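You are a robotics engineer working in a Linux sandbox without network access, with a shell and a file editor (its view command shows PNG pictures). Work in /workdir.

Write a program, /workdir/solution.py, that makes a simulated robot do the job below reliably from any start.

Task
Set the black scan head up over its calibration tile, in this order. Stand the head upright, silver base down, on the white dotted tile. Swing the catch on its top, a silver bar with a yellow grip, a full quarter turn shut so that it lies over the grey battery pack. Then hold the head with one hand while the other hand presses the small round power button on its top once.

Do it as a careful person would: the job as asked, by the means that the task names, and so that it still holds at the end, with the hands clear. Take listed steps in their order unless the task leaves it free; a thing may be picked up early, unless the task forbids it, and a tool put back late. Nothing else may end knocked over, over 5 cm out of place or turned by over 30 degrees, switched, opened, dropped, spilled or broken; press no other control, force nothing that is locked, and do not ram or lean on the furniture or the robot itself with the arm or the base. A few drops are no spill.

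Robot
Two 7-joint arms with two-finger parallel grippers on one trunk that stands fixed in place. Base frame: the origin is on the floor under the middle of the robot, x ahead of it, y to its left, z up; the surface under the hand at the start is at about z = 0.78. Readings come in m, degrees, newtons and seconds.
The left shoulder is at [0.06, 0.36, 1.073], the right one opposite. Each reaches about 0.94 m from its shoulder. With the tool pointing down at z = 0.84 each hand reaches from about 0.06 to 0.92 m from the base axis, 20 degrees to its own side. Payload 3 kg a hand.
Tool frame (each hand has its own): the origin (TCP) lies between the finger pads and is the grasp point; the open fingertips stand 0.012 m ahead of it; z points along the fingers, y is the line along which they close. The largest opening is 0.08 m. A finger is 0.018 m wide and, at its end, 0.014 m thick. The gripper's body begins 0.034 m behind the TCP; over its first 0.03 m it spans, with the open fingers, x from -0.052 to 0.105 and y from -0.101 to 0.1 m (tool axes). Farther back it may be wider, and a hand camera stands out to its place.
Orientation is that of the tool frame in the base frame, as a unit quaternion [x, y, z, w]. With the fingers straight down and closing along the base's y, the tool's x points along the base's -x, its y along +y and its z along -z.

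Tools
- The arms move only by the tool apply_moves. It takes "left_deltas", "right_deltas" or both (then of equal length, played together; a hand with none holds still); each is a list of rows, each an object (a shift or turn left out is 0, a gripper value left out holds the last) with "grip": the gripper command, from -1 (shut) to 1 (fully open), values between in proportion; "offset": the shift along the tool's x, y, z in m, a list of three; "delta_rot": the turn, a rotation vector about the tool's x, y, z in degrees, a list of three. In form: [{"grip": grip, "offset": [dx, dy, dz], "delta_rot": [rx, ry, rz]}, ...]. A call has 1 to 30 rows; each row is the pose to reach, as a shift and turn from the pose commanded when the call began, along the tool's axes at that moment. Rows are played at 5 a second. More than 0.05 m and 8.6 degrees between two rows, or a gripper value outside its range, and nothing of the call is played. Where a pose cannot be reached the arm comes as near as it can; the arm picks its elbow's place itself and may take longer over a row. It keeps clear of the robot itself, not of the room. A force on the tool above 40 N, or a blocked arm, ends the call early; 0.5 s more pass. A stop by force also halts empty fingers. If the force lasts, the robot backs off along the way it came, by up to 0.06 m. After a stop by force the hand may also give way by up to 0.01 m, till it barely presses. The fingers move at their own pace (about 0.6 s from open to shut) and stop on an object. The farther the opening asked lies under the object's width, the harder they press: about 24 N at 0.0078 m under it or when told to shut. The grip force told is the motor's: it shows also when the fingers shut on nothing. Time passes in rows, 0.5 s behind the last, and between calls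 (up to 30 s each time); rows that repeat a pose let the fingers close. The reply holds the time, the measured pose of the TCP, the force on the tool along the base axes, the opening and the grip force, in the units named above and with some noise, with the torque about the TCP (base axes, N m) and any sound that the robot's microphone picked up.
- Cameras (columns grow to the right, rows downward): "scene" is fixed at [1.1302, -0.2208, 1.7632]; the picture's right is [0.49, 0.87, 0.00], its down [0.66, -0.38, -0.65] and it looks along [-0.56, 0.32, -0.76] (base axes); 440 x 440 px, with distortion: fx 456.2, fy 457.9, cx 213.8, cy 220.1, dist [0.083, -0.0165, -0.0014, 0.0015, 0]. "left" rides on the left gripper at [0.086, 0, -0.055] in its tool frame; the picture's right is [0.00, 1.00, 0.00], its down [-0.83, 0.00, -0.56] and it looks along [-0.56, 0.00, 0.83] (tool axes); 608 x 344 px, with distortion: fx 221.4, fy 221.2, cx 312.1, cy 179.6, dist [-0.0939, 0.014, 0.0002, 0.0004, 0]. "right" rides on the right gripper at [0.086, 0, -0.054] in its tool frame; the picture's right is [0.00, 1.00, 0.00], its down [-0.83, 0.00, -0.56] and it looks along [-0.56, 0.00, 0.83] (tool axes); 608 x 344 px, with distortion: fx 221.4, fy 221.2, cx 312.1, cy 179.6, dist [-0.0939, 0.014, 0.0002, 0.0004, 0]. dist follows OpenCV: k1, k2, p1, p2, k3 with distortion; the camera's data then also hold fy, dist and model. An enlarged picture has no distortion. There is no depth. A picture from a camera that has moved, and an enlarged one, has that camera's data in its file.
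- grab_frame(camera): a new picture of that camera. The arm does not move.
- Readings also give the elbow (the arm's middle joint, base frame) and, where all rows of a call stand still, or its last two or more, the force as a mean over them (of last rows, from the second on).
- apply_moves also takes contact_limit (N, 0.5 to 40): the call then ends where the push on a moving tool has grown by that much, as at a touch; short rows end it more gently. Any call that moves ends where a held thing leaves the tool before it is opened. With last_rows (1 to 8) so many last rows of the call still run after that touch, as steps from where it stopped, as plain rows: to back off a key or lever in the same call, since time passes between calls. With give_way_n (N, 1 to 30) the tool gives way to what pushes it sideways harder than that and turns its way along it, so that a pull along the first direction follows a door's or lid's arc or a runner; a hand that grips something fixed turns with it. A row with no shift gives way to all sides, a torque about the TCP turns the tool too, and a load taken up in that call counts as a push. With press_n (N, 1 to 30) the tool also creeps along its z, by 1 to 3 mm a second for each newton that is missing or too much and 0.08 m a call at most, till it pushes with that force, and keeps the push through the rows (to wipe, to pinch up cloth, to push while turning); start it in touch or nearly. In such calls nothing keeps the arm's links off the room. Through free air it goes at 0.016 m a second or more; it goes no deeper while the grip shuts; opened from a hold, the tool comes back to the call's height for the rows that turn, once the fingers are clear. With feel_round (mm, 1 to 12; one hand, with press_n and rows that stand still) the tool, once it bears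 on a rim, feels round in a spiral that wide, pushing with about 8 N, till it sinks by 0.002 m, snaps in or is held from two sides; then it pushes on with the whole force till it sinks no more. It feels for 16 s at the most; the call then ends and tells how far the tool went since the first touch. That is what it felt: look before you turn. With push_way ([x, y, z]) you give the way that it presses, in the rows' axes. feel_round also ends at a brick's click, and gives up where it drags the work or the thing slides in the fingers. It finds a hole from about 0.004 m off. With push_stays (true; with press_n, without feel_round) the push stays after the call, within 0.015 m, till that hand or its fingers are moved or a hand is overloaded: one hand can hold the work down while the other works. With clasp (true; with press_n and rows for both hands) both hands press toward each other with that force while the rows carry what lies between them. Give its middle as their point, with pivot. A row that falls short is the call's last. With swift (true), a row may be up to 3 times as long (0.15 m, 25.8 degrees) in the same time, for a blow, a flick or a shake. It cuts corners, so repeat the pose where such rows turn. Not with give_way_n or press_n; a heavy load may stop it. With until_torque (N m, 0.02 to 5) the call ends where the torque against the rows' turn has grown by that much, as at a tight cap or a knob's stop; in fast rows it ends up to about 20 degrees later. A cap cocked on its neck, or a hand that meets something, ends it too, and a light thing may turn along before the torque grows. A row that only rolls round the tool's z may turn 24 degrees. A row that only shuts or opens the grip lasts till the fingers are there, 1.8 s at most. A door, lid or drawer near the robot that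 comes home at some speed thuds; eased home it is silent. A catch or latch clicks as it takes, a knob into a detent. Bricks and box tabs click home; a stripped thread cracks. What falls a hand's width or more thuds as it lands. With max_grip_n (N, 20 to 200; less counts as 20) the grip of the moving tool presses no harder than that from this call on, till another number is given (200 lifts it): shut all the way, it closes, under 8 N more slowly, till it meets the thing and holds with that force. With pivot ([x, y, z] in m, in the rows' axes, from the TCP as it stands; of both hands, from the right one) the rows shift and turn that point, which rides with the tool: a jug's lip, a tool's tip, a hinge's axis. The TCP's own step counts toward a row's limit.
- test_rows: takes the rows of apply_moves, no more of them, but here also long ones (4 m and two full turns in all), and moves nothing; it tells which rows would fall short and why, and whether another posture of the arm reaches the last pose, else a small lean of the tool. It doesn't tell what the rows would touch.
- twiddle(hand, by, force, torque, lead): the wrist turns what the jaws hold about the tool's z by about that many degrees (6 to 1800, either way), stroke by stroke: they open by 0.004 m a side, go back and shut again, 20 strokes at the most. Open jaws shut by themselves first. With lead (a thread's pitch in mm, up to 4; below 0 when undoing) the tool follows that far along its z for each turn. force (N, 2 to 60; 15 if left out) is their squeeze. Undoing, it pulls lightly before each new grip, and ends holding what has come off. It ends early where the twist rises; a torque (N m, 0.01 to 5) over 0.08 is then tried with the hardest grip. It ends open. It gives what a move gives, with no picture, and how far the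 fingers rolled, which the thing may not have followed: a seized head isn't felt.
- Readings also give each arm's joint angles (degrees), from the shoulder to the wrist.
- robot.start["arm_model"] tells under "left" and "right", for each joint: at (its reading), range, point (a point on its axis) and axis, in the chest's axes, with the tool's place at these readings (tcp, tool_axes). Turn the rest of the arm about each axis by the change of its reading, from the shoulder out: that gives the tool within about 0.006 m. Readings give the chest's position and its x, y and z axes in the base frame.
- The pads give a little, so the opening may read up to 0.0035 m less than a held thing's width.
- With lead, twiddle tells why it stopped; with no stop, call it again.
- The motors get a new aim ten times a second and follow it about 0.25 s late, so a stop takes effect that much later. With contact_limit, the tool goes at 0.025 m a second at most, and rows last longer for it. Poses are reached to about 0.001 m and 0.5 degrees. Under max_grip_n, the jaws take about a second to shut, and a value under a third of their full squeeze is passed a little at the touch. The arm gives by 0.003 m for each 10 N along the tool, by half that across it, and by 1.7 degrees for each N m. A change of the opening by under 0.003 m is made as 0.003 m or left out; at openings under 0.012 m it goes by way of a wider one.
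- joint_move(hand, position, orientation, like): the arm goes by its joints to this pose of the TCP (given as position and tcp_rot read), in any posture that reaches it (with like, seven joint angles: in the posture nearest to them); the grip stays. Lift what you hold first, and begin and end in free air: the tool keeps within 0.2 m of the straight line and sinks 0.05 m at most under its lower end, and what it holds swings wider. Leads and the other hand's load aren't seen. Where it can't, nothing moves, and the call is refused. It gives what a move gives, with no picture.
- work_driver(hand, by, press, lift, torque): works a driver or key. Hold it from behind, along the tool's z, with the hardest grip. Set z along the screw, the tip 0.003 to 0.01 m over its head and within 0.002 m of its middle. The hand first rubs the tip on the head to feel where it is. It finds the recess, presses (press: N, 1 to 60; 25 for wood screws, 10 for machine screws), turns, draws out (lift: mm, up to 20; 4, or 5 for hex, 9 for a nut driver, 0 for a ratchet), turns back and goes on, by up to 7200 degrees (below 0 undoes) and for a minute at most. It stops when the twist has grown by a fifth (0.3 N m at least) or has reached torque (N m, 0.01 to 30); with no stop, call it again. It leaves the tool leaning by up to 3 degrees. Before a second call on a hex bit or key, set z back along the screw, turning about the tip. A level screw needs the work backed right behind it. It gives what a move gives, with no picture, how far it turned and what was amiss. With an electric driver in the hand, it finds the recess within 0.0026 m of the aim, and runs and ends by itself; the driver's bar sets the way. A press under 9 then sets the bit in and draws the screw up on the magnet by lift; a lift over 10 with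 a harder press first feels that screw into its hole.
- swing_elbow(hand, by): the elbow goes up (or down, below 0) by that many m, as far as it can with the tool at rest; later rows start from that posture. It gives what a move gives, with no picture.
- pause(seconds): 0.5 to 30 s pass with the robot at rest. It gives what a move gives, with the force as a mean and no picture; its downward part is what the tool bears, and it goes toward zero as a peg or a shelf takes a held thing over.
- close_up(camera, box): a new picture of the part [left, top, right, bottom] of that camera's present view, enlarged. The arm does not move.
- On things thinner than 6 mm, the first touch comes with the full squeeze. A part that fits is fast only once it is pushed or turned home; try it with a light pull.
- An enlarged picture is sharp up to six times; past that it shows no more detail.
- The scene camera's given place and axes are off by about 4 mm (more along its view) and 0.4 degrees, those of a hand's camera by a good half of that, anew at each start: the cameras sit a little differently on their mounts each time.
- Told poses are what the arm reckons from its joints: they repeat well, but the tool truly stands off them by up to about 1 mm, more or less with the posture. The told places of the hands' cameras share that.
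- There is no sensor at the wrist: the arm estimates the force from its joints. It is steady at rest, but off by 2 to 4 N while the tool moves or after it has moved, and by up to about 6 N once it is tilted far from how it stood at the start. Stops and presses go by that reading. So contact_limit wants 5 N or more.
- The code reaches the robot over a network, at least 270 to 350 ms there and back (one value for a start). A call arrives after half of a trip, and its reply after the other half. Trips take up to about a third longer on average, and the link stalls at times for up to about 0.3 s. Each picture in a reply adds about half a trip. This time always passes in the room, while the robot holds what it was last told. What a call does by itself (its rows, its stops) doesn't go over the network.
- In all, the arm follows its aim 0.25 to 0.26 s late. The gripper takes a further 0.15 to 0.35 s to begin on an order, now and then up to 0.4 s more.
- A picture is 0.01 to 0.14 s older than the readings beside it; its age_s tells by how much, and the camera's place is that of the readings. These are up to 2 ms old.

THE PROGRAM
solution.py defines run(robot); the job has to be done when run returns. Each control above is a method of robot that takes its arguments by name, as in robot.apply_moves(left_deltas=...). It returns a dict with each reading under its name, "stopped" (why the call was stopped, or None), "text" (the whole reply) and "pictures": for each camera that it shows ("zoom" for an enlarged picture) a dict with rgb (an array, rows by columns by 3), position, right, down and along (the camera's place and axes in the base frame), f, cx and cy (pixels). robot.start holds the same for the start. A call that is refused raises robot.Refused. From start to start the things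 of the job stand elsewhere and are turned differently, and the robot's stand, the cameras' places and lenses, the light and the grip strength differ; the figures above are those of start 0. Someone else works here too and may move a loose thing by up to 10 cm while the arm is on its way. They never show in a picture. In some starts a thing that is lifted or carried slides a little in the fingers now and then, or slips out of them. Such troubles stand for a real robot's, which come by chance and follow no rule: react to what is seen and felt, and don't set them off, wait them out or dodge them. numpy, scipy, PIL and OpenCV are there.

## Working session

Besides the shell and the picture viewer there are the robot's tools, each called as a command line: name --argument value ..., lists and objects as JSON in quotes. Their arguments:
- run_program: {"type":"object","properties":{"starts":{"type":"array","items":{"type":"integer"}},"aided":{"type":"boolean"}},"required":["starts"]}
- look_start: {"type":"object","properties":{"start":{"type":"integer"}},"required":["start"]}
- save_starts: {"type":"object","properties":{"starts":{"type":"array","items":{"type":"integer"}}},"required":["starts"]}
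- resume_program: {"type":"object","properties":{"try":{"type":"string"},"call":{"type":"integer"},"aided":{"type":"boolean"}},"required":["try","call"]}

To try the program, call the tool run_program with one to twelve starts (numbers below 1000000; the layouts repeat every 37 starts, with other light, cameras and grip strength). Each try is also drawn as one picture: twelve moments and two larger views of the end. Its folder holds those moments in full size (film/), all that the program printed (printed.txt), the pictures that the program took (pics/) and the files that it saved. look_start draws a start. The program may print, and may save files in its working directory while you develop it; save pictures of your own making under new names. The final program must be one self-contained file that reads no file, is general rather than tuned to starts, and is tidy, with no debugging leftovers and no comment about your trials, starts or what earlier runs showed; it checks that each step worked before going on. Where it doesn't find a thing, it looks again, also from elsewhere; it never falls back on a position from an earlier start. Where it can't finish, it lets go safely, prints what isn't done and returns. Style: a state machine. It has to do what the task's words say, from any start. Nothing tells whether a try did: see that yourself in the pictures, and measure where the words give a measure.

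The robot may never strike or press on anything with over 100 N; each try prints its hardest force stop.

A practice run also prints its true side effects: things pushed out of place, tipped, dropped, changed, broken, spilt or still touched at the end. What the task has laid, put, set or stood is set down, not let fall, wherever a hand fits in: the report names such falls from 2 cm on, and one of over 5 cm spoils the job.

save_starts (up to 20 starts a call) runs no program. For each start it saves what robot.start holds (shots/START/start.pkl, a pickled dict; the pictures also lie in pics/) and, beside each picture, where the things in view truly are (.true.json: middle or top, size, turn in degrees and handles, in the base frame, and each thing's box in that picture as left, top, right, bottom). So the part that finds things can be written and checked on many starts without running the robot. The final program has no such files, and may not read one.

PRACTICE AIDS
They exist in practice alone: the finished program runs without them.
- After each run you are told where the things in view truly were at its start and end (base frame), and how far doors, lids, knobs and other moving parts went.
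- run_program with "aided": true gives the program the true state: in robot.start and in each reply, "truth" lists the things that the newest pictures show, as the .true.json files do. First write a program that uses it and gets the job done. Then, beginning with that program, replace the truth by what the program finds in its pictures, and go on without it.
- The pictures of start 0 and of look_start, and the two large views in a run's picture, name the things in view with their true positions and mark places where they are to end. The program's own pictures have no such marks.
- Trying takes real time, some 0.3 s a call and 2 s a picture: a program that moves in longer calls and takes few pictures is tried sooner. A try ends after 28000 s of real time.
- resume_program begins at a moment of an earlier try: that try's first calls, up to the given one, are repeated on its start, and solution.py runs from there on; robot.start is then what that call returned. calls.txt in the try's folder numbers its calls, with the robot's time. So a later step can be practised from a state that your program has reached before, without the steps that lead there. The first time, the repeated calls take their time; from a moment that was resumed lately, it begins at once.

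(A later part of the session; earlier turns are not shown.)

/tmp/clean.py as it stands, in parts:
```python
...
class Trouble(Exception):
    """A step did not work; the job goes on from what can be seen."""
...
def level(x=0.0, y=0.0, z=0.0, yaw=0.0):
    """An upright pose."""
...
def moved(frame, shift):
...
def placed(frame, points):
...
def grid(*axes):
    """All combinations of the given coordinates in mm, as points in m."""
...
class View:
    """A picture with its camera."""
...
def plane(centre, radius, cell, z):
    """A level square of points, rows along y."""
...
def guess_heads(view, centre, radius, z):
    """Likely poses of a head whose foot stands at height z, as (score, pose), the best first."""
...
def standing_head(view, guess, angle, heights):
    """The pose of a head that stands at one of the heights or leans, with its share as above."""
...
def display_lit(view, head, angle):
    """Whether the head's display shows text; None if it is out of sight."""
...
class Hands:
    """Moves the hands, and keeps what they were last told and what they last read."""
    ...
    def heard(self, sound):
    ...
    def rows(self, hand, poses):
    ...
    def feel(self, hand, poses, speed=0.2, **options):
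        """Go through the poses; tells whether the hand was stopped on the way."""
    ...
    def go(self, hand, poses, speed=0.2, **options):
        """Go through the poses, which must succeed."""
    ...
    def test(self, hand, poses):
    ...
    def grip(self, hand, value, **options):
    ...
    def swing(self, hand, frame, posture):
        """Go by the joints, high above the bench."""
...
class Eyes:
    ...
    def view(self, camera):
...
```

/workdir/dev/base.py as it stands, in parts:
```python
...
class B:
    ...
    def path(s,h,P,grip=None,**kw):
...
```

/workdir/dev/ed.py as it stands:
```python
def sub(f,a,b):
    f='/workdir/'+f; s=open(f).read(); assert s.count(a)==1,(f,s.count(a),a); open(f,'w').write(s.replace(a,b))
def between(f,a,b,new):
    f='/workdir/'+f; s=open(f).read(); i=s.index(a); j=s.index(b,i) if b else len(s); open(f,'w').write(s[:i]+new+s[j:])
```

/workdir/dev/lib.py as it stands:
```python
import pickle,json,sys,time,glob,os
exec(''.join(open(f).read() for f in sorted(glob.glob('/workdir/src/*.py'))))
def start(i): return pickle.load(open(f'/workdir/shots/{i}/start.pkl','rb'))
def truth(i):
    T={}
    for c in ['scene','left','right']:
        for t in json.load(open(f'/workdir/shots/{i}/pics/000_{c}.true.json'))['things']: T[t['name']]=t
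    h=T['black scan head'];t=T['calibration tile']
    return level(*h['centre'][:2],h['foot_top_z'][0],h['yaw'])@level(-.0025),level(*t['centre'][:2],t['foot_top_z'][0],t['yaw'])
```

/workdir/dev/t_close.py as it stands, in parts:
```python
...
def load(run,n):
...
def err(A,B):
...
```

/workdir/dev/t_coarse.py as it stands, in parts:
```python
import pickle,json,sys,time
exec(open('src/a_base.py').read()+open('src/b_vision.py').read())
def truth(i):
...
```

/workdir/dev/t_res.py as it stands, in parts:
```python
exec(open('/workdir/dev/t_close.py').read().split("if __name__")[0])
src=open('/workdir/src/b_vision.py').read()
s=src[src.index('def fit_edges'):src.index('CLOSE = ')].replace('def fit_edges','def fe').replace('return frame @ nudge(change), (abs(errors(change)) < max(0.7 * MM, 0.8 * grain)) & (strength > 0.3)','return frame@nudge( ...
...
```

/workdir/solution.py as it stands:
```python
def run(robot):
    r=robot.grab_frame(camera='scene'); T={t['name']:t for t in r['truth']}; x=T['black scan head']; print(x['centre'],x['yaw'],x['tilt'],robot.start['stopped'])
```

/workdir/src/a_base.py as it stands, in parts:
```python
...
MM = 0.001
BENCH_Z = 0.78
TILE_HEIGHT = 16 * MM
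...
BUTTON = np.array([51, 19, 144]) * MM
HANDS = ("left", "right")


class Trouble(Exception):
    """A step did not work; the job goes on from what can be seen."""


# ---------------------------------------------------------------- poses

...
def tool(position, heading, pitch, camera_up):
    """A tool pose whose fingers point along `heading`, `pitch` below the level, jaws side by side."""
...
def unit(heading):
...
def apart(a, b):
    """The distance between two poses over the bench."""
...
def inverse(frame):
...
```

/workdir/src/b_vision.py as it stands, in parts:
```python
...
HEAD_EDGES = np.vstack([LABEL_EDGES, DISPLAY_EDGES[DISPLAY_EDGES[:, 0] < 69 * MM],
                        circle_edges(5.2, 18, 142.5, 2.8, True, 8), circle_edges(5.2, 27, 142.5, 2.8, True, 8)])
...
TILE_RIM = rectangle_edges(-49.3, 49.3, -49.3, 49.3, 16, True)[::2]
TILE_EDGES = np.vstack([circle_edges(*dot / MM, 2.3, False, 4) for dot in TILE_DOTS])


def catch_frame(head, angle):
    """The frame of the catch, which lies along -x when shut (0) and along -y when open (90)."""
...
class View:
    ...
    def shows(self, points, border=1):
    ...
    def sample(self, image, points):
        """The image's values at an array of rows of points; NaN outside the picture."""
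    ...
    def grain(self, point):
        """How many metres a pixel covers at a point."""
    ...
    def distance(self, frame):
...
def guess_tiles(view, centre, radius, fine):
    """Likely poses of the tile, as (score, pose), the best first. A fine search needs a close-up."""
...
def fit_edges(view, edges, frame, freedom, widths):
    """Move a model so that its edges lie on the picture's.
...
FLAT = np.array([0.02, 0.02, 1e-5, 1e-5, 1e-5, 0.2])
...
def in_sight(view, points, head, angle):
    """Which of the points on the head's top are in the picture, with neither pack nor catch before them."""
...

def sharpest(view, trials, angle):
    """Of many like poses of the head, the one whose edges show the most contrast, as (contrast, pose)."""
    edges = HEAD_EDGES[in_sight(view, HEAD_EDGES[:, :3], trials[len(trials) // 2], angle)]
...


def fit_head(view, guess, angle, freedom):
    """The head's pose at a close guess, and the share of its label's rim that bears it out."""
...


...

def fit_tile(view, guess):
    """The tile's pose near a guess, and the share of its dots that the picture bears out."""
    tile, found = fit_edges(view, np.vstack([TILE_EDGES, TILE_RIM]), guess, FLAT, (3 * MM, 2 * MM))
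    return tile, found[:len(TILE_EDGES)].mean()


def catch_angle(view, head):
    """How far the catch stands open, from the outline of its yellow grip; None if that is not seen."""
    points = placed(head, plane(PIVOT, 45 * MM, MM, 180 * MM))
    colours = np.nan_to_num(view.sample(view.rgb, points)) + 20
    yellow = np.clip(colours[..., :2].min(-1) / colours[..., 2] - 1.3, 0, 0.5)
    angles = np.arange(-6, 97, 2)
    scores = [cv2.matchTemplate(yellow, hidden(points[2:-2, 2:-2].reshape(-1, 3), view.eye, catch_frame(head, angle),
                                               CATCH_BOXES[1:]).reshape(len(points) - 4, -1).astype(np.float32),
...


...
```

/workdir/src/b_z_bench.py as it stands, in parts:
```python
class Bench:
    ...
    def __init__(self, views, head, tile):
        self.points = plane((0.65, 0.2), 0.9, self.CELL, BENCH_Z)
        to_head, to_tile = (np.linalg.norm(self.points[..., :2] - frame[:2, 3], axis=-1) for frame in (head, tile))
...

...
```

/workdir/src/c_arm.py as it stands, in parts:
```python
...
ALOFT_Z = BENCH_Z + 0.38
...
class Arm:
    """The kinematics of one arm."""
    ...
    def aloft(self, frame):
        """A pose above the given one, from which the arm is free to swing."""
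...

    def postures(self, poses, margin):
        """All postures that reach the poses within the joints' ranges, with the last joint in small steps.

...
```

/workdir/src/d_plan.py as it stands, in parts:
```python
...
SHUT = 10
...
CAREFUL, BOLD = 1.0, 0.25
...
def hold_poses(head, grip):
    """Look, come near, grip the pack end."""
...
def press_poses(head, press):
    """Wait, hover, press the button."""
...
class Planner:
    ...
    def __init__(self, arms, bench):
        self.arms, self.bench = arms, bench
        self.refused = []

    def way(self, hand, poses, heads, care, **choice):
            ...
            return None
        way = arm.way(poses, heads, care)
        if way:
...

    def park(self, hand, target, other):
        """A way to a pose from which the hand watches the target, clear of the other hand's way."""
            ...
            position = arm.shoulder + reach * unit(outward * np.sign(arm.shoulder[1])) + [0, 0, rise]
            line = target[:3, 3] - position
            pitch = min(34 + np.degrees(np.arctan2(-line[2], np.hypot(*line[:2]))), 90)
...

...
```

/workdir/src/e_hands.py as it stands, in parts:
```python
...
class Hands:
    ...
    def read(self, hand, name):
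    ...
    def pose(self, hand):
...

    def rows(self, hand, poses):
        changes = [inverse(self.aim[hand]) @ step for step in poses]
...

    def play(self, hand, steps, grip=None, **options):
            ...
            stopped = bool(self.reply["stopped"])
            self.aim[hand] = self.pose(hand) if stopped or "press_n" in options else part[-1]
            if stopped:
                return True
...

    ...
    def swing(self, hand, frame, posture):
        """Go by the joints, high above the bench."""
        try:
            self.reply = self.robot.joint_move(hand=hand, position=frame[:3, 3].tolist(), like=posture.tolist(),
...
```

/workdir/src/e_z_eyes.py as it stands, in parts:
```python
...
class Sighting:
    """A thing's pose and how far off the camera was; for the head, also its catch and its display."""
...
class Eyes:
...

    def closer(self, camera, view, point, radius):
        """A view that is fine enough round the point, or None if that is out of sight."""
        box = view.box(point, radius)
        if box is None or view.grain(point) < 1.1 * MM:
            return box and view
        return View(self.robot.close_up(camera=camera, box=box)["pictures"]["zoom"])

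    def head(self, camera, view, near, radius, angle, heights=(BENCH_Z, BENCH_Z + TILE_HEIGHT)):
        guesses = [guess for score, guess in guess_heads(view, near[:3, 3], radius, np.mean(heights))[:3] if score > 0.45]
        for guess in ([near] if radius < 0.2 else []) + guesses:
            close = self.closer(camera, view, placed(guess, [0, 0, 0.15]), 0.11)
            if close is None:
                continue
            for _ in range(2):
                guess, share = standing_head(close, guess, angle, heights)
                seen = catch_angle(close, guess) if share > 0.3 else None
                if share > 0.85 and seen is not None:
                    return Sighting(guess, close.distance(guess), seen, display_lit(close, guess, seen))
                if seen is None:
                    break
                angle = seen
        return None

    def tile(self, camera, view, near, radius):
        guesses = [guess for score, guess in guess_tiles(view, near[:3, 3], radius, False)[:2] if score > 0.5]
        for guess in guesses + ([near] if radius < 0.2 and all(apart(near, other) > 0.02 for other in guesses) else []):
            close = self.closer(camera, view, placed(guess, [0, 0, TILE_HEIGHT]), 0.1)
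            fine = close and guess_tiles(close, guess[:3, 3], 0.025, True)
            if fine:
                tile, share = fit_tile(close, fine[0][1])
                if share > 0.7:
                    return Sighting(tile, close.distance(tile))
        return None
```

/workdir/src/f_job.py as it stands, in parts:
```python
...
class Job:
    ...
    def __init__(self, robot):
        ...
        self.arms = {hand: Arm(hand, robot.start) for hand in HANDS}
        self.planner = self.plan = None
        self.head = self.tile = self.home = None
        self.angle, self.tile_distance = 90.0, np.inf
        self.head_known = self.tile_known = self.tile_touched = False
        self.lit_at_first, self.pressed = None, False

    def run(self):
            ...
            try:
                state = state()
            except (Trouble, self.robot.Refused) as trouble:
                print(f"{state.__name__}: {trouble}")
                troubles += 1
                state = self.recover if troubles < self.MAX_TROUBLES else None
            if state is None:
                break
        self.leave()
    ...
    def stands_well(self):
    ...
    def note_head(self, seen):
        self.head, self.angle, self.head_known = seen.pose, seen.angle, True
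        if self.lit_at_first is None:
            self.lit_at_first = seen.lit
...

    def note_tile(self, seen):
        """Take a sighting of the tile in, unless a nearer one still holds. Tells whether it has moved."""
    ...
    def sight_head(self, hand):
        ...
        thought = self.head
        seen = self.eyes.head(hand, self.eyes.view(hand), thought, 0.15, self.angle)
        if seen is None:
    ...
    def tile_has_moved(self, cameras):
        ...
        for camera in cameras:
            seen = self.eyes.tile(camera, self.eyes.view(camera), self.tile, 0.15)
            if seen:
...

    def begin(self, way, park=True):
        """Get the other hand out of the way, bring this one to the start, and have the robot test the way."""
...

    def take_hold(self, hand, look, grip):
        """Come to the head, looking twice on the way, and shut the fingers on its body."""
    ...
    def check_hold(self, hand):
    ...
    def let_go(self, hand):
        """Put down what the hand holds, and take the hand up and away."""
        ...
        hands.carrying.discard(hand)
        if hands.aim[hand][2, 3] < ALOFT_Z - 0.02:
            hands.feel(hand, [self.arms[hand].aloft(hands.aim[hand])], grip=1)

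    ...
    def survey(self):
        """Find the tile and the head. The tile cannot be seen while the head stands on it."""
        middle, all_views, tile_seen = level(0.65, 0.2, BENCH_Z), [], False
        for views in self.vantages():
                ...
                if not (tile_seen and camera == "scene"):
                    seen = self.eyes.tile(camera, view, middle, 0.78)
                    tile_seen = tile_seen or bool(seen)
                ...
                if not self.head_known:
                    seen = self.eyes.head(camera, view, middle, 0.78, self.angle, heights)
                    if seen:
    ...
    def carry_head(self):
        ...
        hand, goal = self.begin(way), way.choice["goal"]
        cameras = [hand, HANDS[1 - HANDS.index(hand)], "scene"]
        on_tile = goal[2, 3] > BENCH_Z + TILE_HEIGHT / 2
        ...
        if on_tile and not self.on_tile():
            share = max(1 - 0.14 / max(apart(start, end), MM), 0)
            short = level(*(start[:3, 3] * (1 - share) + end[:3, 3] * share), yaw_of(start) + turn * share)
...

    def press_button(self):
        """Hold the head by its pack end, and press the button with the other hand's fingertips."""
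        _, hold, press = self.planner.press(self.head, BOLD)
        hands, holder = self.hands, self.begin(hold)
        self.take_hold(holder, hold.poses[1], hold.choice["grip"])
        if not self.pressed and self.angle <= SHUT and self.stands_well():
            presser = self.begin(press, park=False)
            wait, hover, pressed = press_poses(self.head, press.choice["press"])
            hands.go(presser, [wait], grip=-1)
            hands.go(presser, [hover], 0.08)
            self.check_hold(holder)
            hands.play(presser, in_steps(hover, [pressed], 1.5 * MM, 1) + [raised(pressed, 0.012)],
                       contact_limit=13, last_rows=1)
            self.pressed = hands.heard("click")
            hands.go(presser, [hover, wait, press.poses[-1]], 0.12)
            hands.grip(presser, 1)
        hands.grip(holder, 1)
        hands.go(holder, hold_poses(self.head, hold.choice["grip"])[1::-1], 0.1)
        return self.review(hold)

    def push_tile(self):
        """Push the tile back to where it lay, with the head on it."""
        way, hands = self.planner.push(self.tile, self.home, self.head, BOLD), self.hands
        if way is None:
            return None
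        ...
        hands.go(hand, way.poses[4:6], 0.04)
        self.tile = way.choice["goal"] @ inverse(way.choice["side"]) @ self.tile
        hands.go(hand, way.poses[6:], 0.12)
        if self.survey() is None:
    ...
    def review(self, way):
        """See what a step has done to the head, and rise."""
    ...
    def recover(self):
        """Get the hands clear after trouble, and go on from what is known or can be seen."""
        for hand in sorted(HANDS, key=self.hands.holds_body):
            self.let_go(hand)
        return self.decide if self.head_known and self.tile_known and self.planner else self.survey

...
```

View /workdir/dev/v.png

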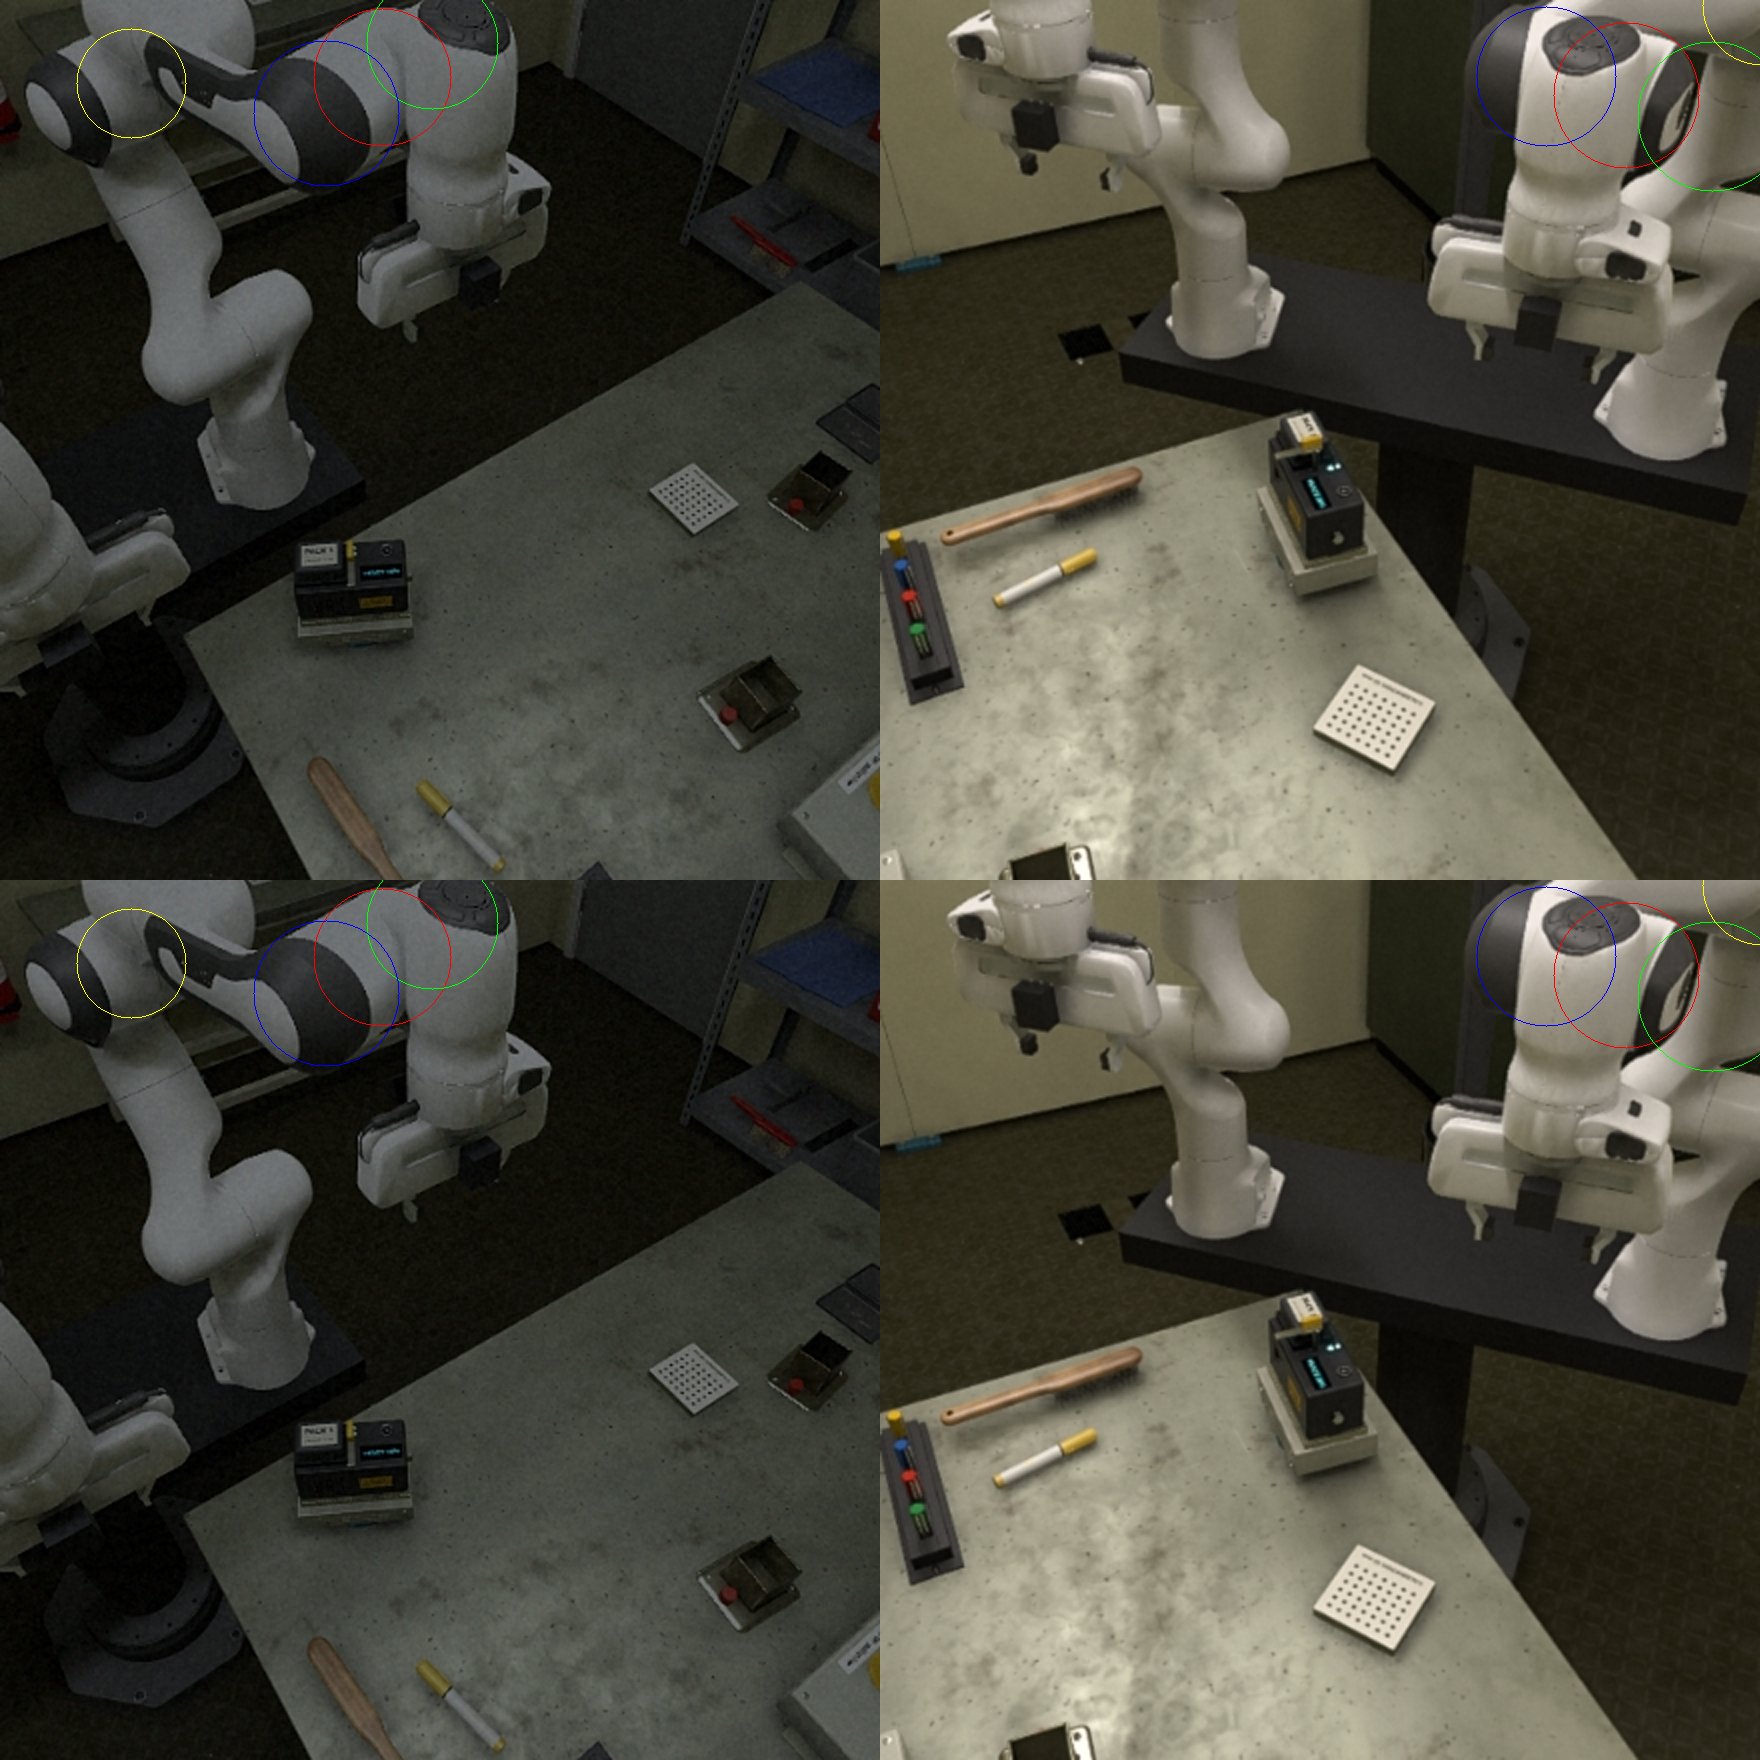

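```bash
cd /workdir; cat > dev/cat.py <<'E'
import pickle,sys,glob,os
from PIL import Image,ImageDraw
ims=[]
if os.path.exists('/workdir/dev/v.png'): os.remove('/workdir/dev/v.png')
for n in sys.argv[1:]:
    if '_start' in n: d=sorted(glob.glob('/workdir/runs/'+n+'*'))[-1]; continue
    f=f'{d}/{n}.pkl' if not n.isdigit() else f'{d}/p{int(n):03d}.pkl'
    if not os.path.exists(f): print('missing',f); continue
    r=pickle.load(open(f,'rb'))['pictures']; im=Image.fromarray(list(r.values())[0]['rgb'])
    if im.size[1]>344: im=im.resize((im.size[0]*344//im.size[1],344))
    ImageDraw.Draw(im).text((3,3),n,fill=(255,0,0)); ims.append(im)
cols=min(len(ims),3 if len(ims)!=4 else 2)
w=max(i.size[0] for i in ims);h=max(i.size[1] for i in ims)
W=Image.new('RGB',(w*cols,h*((len(ims)+cols-1)//cols)))
for k,im in enumerate(ims): W.paste(im,((k%cols)*w,(k//cols)*h))
W.save('/workdir/dev/v.png')
E
python3 dev/cat.py 016_start38 17 19 016_start40 76 79 182 43
```

```text
(no output)
```

View /workdir/dev/v.png

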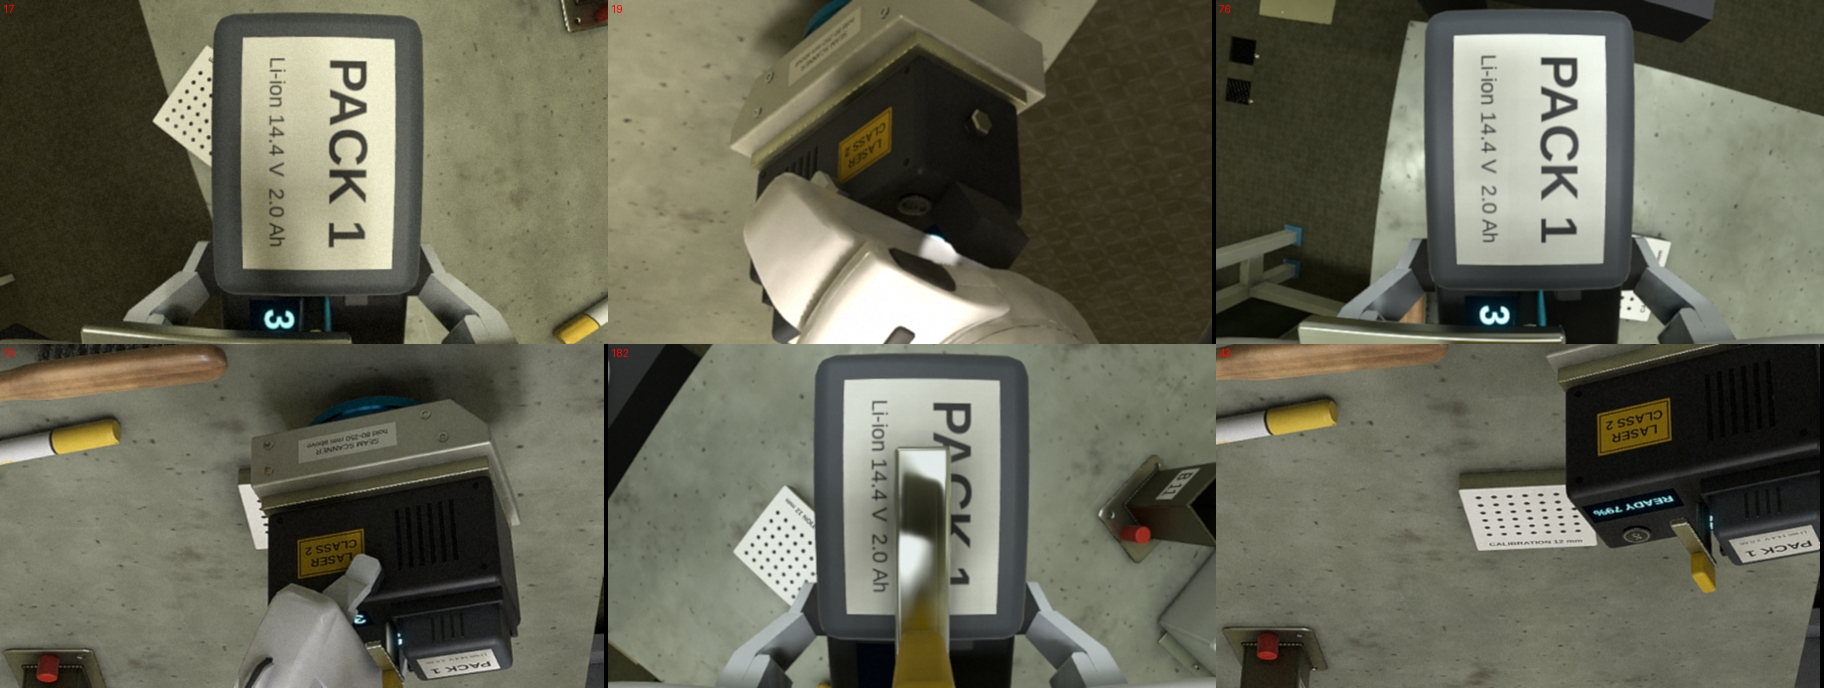

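```bash
cd /workdir; cat > dev/ex11.py <<'E'

def run(robot):
    h=Hands(robot); a=h.aim['right']
    P=[moved(a,[-0.047,0,0.017]),moved(a,[-0.048,0,0.1])]
    print(robot.test_rows(right_deltas=h.rows('right',P))['text'][:600])
    h.feel('right',P,0.1); print(h.reply['text'][:900])
    h.feel('left',[moved(h.aim['left'],[0.05,0.1,0.1])])
    r=robot.apply_moves(right_deltas=[{'offset':[0,0,0]}]*3); print(r['right_position'])
E
cat /tmp/clean.py dev/ex11.py > solution.py
```

```text
(no output)
```

resume_program --try "016_start40" --call 121 --aided true

```text
start 40: the program ran to its end; ended at 221 s after 4 calls; force stops 0; side effects: calibration tile was pushed out of place; picture: runs/019_start40/film.png
truly, at the start (base frame, m): black scan head middle [0.387, 0.344, 0.868], turned 60.0 degrees; calibration tile middle [0.527, 0.894, 0.788], turned 179.0 degrees; pack catch lever middle [0.399, 0.339, 0.964], turned to 90.0 degrees (shut 0.0, open 90.0); scan head power button middle [0.395, 0.395, 0.923], slid to -0.0 (shut 0.0, open 0.002); battery pack middle [0.369, 0.311, 0.939], turned 60.0 degrees
truly, at the end (base frame, m): black scan head middle [0.521, 0.41, 0.884], turned -1.0 degrees; calibration tile middle [0.51, 0.409, 0.788], turned 179.0 degrees; pack catch lever middle [0.51, 0.41, 0.98], turned to 0.0 degrees (shut 0.0, open 90.0); scan head power button middle [0.57, 0.428, 0.939], slid to -0.0 (shut 0.0, open 0.002); battery pack middle [0.483, 0.411, 0.955], turned -1.0 degrees; wire brush middle [0.67, 0.195, 0.8], turned -176.0 degrees; marker pen middle [0.7, 0.3, 0.789], turned -168.0 degrees
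truly, parts that move: pack catch lever turns from 0 (shut) to 90 (open) degrees: 90 at the start, -0 to 90 on the way, 0 at the end; scan head power button slides from 0 (shut) to 2 (open) mm: -0 at the start, -0 to 1.5 on the way, -0 at the end; parts scale tare button slides from 0 (shut) to 2 (open) mm: -0 at the start, -0 to -0 on the way, -0 at the end; reset button slides from 0 (shut) to 4 (open) mm: -0 at the start, -0 to -0 on the way, -0 at the end; hatch down button slides from 0 (shut) to 4 (open) mm: -0 at the start, -0 to -0 on the way, -0 at the end
right hand would fall short: row 2 (row 2: the arm would meet the other arm; short by 0.034 m and 0.0 degrees; no clear posture reaches the last pose from here; it does with the tool turned by [7.0, 21.0, 20.0] degrees about the base axes)
clock: 217.4
left_position: [0.5655, 0.4291, 1.1598]
left_tcp_rot: [0.933, 0.252, -0.249, 0.066]
left_ft_force: [1.0, -0.7, -1.1]
left_wrist_torque: [0.04, 0.15, -0.18]
left_opening: 0.0799
left_grip_force: 0.0
left_joint angles: [-24.2, 10.3, 13.7, 90.5, 7.6, 107.6, -159.4]
left_elbow: [0.1918, 0.398, 1.3688]
right_position: [0.4084, 0.4109, 0.9868]
right_tcp_rot: [0.821, 0.0, 0.571, -0.001]
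right_ft_force: [0.8, -0.9, -0.5]
right_wrist_torque: [0.22, -0.2, 0.25]
right_opening: 0.0799
right_grip_force: 0.0
right_joint angles: [90.8, 65.3, -31.2, 51.2, -47.3, 60.8, -77.7]
right_elbow: [0.098, -0.043, 1.1409]
right hand out of reach, approached as far as the arm can: row 7 (row 7: the arm would meet the other arm; short by 0.017 m and 0.0 degrees)
right joints allow a turn about the tool's z of: [0.0, 0.0]
chest position: [-0.0, 0.0, 1.0729]
chest axes: [[1.0, 0.0, 0.0], [0.0, 1.0, 0.0], 
[0.4081, 0.4111, 0.9869]
```

```bash
cd /workdir; python3 - <<'E'
exec(open('/workdir/dev/ed.py').read())
# hands
f='src/e_hands.py'
sub(f,'''            self.aim[hand] = self.pose(hand) if stopped or "press_n" in options else part[-1]
''','''            astray = stopped or "press_n" in options or "out of reach" in self.reply["text"]
            self.aim[hand] = self.pose(hand) if astray else part[-1]
''')
sub(f,'''        """Go by the joints, high above the bench."""
''','''        """Go by the joints, which is safe only high above the bench."""
        if not self.is_aloft(hand):
            raise Trouble(f"the {hand} hand is too low to swing")
''')
sub(f,'''    def rows(self''','''    def is_aloft(self, hand):
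        return self.pose(hand)[2, 3] > ALOFT_Z - 0.04

    def rows(self''')
# vision
f='src/b_vision.py'
between(f,"def sharpest(","def fit_head(",'''def contrasts(view, edges, trials):
    """How well the picture shows a model's edges at each of many poses."""
    sides = np.vstack([edges[:, :3] - 1.5 * MM * edges[:, 3:], edges[:, :3] + 1.5 * MM * edges[:, 3:]])
    light = view.sample(view.grey, sides @ trials[:, :3, :3].transpose(0, 2, 1) + trials[:, None, :3, 3])
    bright, dark = np.split(light, 2, 1)
    return np.nan_to_num((bright - dark) / (bright + dark + 20))


def sharpest(view, trials, angle):
    """Of many like poses of the head, the one whose edges show the most contrast, as (contrast, pose)."""
    edges = HEAD_EDGES[in_sight(view, HEAD_EDGES[:, :3], trials[len(trials) // 2], angle)]
    if len(edges) < 40:
        return 0.0, trials[len(trials) // 2]
    contrast = contrasts(view, edges, trials).mean(1) - 0.3 * (1 - trials[:, 2, 2])
    return contrast.max(), trials[contrast.argmax()]


''')
between(f,"def fit_tile(","def catch_angle(",'''def fit_tile(view, guess):
    """The tile's pose near a guess, and the share of its dots that the picture bears out.

    The dots fit as well when they are shifted or turned onto each other; the rim decides.
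    """
    edges = np.vstack([TILE_EDGES, TILE_RIM])
    trials = fit_edges(view, TILE_EDGES, guess, FLAT, (3 * MM, 2 * MM))[0] @ TILE_LOOKALIKES
    best = trials[np.clip(contrasts(view, edges, trials), -0.1, 0.1).mean(1).argmax()]
    tile, found = fit_edges(view, edges, best, FLAT, (2 * MM,))
    return tile, found[:len(TILE_EDGES)].mean()


''')
sub(f,'''TILE_DOTS])
''','''TILE_DOTS])
TILE_LOOKALIKES = np.array([level(*(shift + [0, MM]), 0, yaw) @ level(0, -MM)
                            for shift in grid(*[np.arange(-24, 25, 12)] * 2) for yaw in range(0, 360, 90)])
''')
E
cat > dev/t_tile.py <<'E'
exec(open('/workdir/dev/t_close.py').read().split("if __name__")[0])
for a in sys.argv[1:]:
    d=sorted(glob.glob('/workdir/runs/'+a+'*'))[-1]
    for f in sorted(glob.glob(d+'/p*.pkl')):
        r,T,v=load(a,f[-8:-4]); t=T.get('calibration tile')
        if not t: continue
        U=level(*t['centre'][:2],.78,t['yaw'])
        if not v.shows(placed(U,[0,0,.016])) or v.grain(U[:3,3])>1.3*MM: continue
        g=guess_tiles(v,U[:3,3]+[.01,-.01,0],0.025,True)
        if g:
            x,s=fit_tile(v,g[0][1]); print(f[-8:-4],'d%.2f'%v.distance(U),'%.2f'%g[0][0],err(g[0][1],U)[:-9],'->',err(x,U)[:-9],'%.2f'%s)
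E
python3 dev/t_tile.py 016_start38 016_start40
```

```text
p001 d0.62 0.68 1.9,0.9,0.0 yaw 2.0 -> 2.4,1.2,0.0 yaw 0.1 0.99
p002 d0.79 0.78 -1.4,1.7,0.0 yaw 2.0 -> -2.0,1.8,0.0 yaw 0.3 1.00
p010 d0.40 0.72 3.9,-1.7,0.0 yaw 2.0 -> 3.5,-0.9,0.0 yaw 0.2 1.00
p015 d0.40 0.75 3.6,-0.3,0.0 yaw 2.0 -> 3.4,-0.6,0.0 yaw 0.2 1.00
p017 d0.27 0.37 2.2,-0.6,0.0 yaw 2.0 -> 1.8,-0.4,0.0 yaw 0.3 0.56
p019 d0.92 0.17 -11.1,-24.8,0.0 yaw 126.0 -> -11.1,-26.7,0.0 yaw 35.3 0.20
p021 d0.94 0.75 -2.2,-1.5,0.0 yaw 2.0 -> -2.3,-2.0,0.0 yaw 0.4 1.00
p022 d0.27 0.37 2.2,-0.6,0.0 yaw 2.0 -> 1.9,-0.4,0.0 yaw 0.2 0.57
p024 d0.25 0.21 -20.0,-19.1,0.0 yaw -178.0 -> -20.5,-20.3,0.0 yaw -87.1 0.09
p001 d0.74 0.82 9.4,7.2,0.0 yaw 1.0 -> 10.2,6.7,-0.0 yaw 0.3 0.99
p030 d0.33 0.84 2.0,-2.0,0.0 yaw 1.0 -> 1.7,-2.3,0.0 yaw 0.6 0.95
p042 d0.47 0.76 2.0,-3.5,0.0 yaw -0.0 -> 2.1,-4.1,0.0 yaw 0.8 1.00
p043 d1.04 0.53 -10.0,1.0,0.0 yaw -88.0 -> 3.3,0.9,0.0 yaw 0.4 0.96
p049 d0.33 0.81 -1.0,-2.0,0.0 yaw -0.0 -> -1.4,-2.1,0.0 yaw 0.9 0.93
p057 d0.32 0.82 -1.0,-2.0,0.0 yaw 1.0 -> -1.4,-1.9,0.0 yaw 0.9 0.88
p069 d0.37 0.29 -19.0,-0.8,0.0 yaw 1.0 -> -8.0,1.0,-0.0 yaw -89.3 0.60
p076 d0.30 0.20 -31.6,33.5,0.0 yaw 101.0 -> -32.7,32.4,0.0 yaw 12.7 0.07
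p078 d1.02 0.17 7.9,7.1,0.0 yaw 93.0 -> 5.4,6.5,0.0 yaw -86.3 0.17
p079 d1.02 0.16 6.4,7.1,0.0 yaw 93.0 -> 5.0,-17.8,0.0 yaw -87.6 0.24
p081 d1.10 0.84 0.4,5.5,0.0 yaw 1.0 -> 0.7,5.2,0.0 yaw 0.6 1.00
p082 d0.30 0.20 -31.6,33.5,0.0 yaw 101.0 -> -32.2,31.9,0.0 yaw 13.4 0.07
p084 d0.25 0.24 -23.8,17.1,0.0 yaw 5.0 -> -22.9,4.7,-0.0 yaw -85.3 0.11
p110 d0.29 0.23 -0.7,-15.5,0.0 yaw 89.0 -> -26.2,8.1,-0.0 yaw 90.6 0.30
p149 d0.45 0.82 -1.2,5.5,0.0 yaw -2.0 -> -1.1,5.3,0.0 yaw 0.0 1.00
p150 d1.46 0.72 3.4,4.1,0.0 yaw -2.0 -> 3.6,3.6,0.0 yaw -0.0 1.00
p158 d0.33 0.77 0.6,-2.0,0.0 yaw 2.0 -> 0.2,-1.7,0.0 yaw 0.4 0.90
p167 d0.32 0.74 -0.9,-2.0,0.0 yaw -2.0 -> -0.5,-2.6,0.0 yaw 0.2 0.92
p175 d0.36 0.27 2.0,-0.4,0.0 yaw 2.0 -> 2.5,-0.6,0.0 yaw 1.3 0.32
p180 d0.36 0.19 3.5,-0.4,0.0 yaw -2.0 -> 2.6,-0.7,0.0 yaw 0.3 0.15
p182 d0.29 0.47 3.0,14.6,0.0 yaw -178.0 -> 4.0,0.2,0.0 yaw 0.4 0.92
p192 d0.49 0.82 6.5,-0.3,0.0 yaw 2.0 -> 5.8,-0.2,0.0 yaw 0.2 1.00
p193 d1.02 0.80 3.5,1.1,0.0 yaw -2.0 -> 3.5,1.4,0.0 yaw -0.3 1.00
p194 d0.49 0.81 6.5,-0.3,0.0 yaw 2.0 -> 5.7,-0.3,0.0 yaw 0.2 0.98
p200 d0.30 0.76 5.0,-0.3,0.0 yaw 2.0 -> 4.0,0.2,0.0 yaw 0.3 1.00
p205 d0.29 0.49 3.0,14.6,0.0 yaw -178.0 -> 4.0,0.5,0.0 yaw 0.3 0.93
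p207 d0.28 0.39 3.0,14.6,0.0 yaw -178.0 -> 4.0,0.3,0.0 yaw 0.4 0.80
p208 d0.28 0.39 3.0,14.6,0.0 yaw -178.0 -> 4.1,0.4,0.0 yaw 0.4 0.79
p210 d0.25 0.17 14.4,-12.0,0.0 yaw -178.0 -> 14.9,-36.8,-0.0 yaw -177.0 0.10
p229 d0.45 0.15 10.1,25.4,0.0 yaw 94.0 -> 23.4,1.5,-0.0 yaw 4.5 0.14
p230 d0.45 0.18 -28.0,-1.5,0.0 yaw 94.0 -> -40.9,-3.4,0.0 yaw 93.8 0.11
```

```bash
cd /workdir; python3 - <<'E'
exec(open('/workdir/dev/ed.py').read())
f='src/e_z_eyes.py'
between(f,"    def closer(",None,'''    def closer(self, camera, view, point, radius):
        """A view that is fine enough round the point, or None if that is out of sight."""
        box = view.box(point, radius)
        if box is None:
            return None
        if view.grain(point) < 1.1 * MM:
            return view
        return View(self.robot.close_up(camera=camera, box=box)["pictures"]["zoom"])

    def head(self, camera, view, area, expected, angle, heights=(BENCH_Z, BENCH_Z + TILE_HEIGHT)):
        """Look for the head where it is expected, if anywhere, and then in an area (centre, radius)."""
        guesses = [guess for score, guess in guess_heads(view, *area, np.mean(heights))[:3] if score > 0.45]
        for guess in guesses if expected is None else [expected, *guesses]:
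            close = self.closer(camera, view, placed(guess, [0, 0, 0.15]), 0.11)
            for _ in range(2 if close else 0):
                guess, share = standing_head(close, guess, angle, heights)
                seen = catch_angle(close, guess) if share > 0.3 else None
                if seen is None:
                    break
                if share > 0.85:
                    return Sighting(guess, close.distance(guess), seen, display_lit(close, guess, seen))
                angle = seen
        return None

    def tile(self, camera, view, area, expected):
        """Look for the tile in an area, and then where it is expected, if anywhere."""
        guesses = [guess for score, guess in guess_tiles(view, *area, False)[:2] if score > 0.5]
        if expected is not None and all(apart(expected, guess) > 0.02 for guess in guesses):
            guesses.append(expected)
        for guess in guesses:
            close = self.closer(camera, view, placed(guess, [0, 0, TILE_HEIGHT]), 0.1)
            fine = close and guess_tiles(close, guess[:3, 3], 0.025, True)
            if fine:
                tile, share = fit_tile(close, fine[0][1])
                if share > 0.7:
                    return Sighting(tile, close.distance(tile))
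        return None
''')
f='src/d_plan.py'
between(f,"        self.refused = []","        way = arm.way(poses, heads, care)",'''        self.failures = []

    def way(self, hand, poses, heads, care, **choice):
        """A way through the poses that begins and ends aloft, unless its like has failed twice."""
        arm = self.arms[hand]
        poses = [arm.aloft(poses[0]), *poses, arm.aloft(poses[-1])]
        if sum(old.hand == hand and all(abs(old.poses[k] - poses[k]).max() < 0.04 for k in (2, -3))
               for old in self.failures) >= 2:
            return None
''')
f='src/f_job.py'
sub(f,"        self.planner = self.plan = None\n","        self.planner = self.plan = self.way = None\n")
sub(f,"        self.lit_at_first, self.pressed = None, False\n","        self.lit = self.lit_before_press = None\n        self.pressed = False\n")
sub(f,'''                troubles += 1
''','''                troubles += 1
                if self.way:
                    self.planner.failures.append(self.way)
''')
sub(f,'''            try:
                state = state()
''','''            try:
                self.way = None
                state = state()
''')
between(f,"        if self.lit_at_first is None:","    def note_tile",'''        self.lit = self.lit if seen.lit is None else seen.lit
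        if self.lit_before_press is not None and self.lit != self.lit_before_press:
            self.pressed = True

''')
sub(f,"self.eyes.view(hand), thought, 0.15, self.angle)","self.eyes.view(hand), (thought[:3, 3], 0.15), thought, self.angle)")
sub(f,"self.eyes.view(camera), self.tile, 0.15)","self.eyes.view(camera), (self.tile[:3, 3], 0.15), self.tile)")
between(f,"    def begin(self","    def take_hold",'''    def make_room(self, way):
        """Swing the other hand to where it is clear of the way and watches the tile."""
        other = other_than(way.hand)
        parking = self.planner.park(other, self.tile, way)
        if parking and abs(parking.poses[0] - self.hands.aim[other]).max() > 0.1:
            self.hands.swing(other, parking.poses[0], parking.posture)

    def begin(self, way):
        """Bring the hand to the start of its way, and have the robot test the rest."""
        if self.hands.is_aloft(other_than(way.hand)):
            self.make_room(way)
        self.way = way
        self.hands.swing(way.hand, way.poses[0], way.posture)
        self.hands.test(way.hand, way.poses[1:])
        return way.hand

''')
sub(f,"        if hands.aim[hand][2, 3] < ALOFT_Z - 0.02:\n","        if not hands.is_aloft(hand):\n")
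sub(f,"middle, all_views, tile_seen = level(0.65, 0.2, BENCH_Z), [], False","all_views, tile_seen = [], False")
sub(f,"self.eyes.tile(camera, view, middle, 0.78)","self.eyes.tile(camera, view, WORK_AREA, None)")
sub(f,"self.eyes.head(camera, view, middle, 0.78, self.angle, heights)","self.eyes.head(camera, view, WORK_AREA, self.head, self.angle, heights)")
sub(f,'''[hand, HANDS[1 - HANDS.index(hand)], "scene"]''','''[hand, other_than(hand), "scene"]''')
sub(f,"share = max(1 - 0.14 / max","share = max(1 - 0.19 / max")
between(f,"    def press_button(self):","    def push_tile",'''    def press_button(self):
        """Hold the head by its pack end, and press the button with the other hand's fingertips."""
        _, hold, press = self.planner.press(self.head, BOLD)
        hands, holder = self.hands, self.begin(hold)
        self.take_hold(holder, hold.poses[1], hold.choice["grip"])
        if not self.pressed and self.angle <= SHUT and self.stands_well():
            presser = self.begin(press)
            wait, hover, pressed = press_poses(self.head, press.choice["press"])
            hands.go(presser, [wait], grip=-1)
            hands.go(presser, [hover], 0.08)
            self.check_hold(holder)
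            self.lit_before_press = self.lit
            for push in (10, 7):
                if not self.pressed:
                    hands.feel(presser, [pressed], 0.0075, contact_limit=push)
                    self.pressed = hands.heard("click")
            hands.go(presser, [hover, wait, press.poses[-1]], 0.12)
            hands.grip(presser, 1)
            self.make_room(hold)
        hands.grip(holder, 1)
        hands.go(holder, hold_poses(self.head, hold.choice["grip"])[1::-1], 0.1)
        return self.review(hold)

''')
sub(f,'''        self.tile = way.choice["goal"] @ inverse(way.choice["side"]) @ self.tile
''','''        shove = way.choice["goal"] @ inverse(way.choice["side"])
        self.tile, self.head = shove @ self.tile, shove @ self.head
''')
between(f,"        for hand in sorted(HANDS, key=self.hands.holds_body):","        return self.decide if self.head_known",'''        low = sorted((hand for hand in HANDS if not self.hands.is_aloft(hand)), key=self.hands.holds_body)
        for hand in low:
            other = other_than(hand)
            if self.hands.is_aloft(other):
                rest = self.arms[other].rest()
                self.hands.swing(other, rest.poses[0], rest.posture)
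            self.let_go(hand)
''')
sub('src/a_base.py','''class Trouble(''','''WORK_AREA = (np.array([0.65, 0.2, BENCH_Z]), 0.78)


class Trouble(''')
sub('src/a_base.py','''HANDS = ("left", "right")


WORK''','''HANDS = ("left", "right")
WORK''')
sub('src/a_base.py','''# ---------------------------------------------------------------- poses''','''def other_than(hand):
    return HANDS[1 - HANDS.index(hand)]


# ---------------------------------------------------------------- poses''')
sub('src/b_z_bench.py',"plane((0.65, 0.2), 0.9,","plane(WORK_AREA[0], 0.9,")
sub('src/c_arm.py',"    def postures(self",'''    def rest(self):
        """The way to a pose high up on the arm's own side."""
        outward = 20 * np.sign(self.shoulder[1])
        return self.way([tool(self.shoulder + 0.32 * unit(outward) + [0, 0, 0.3], outward, 90, False)], [], 0)

    def postures(self''')
sub('src/d_plan.py',"            line = target[:3, 3] - position","            line = target[:3, 3] - position") 
E
python3 - <<'E'
exec(open('/workdir/dev/lib.py').read())
for h in HANDS: print(Arm(h,start(3)).rest().posture)
E
cd /workdir; sh dev/build.sh log
```

```text
[-10.62540259 -33.98885769  -5.31375545 105.4939122   -3.12532793
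 108.35566045   4.        ]
[-10.56627454 -33.98135269  -5.32031578 105.49306789  -3.13700519
 108.34446094   4.        ]
1574 solution.py
```

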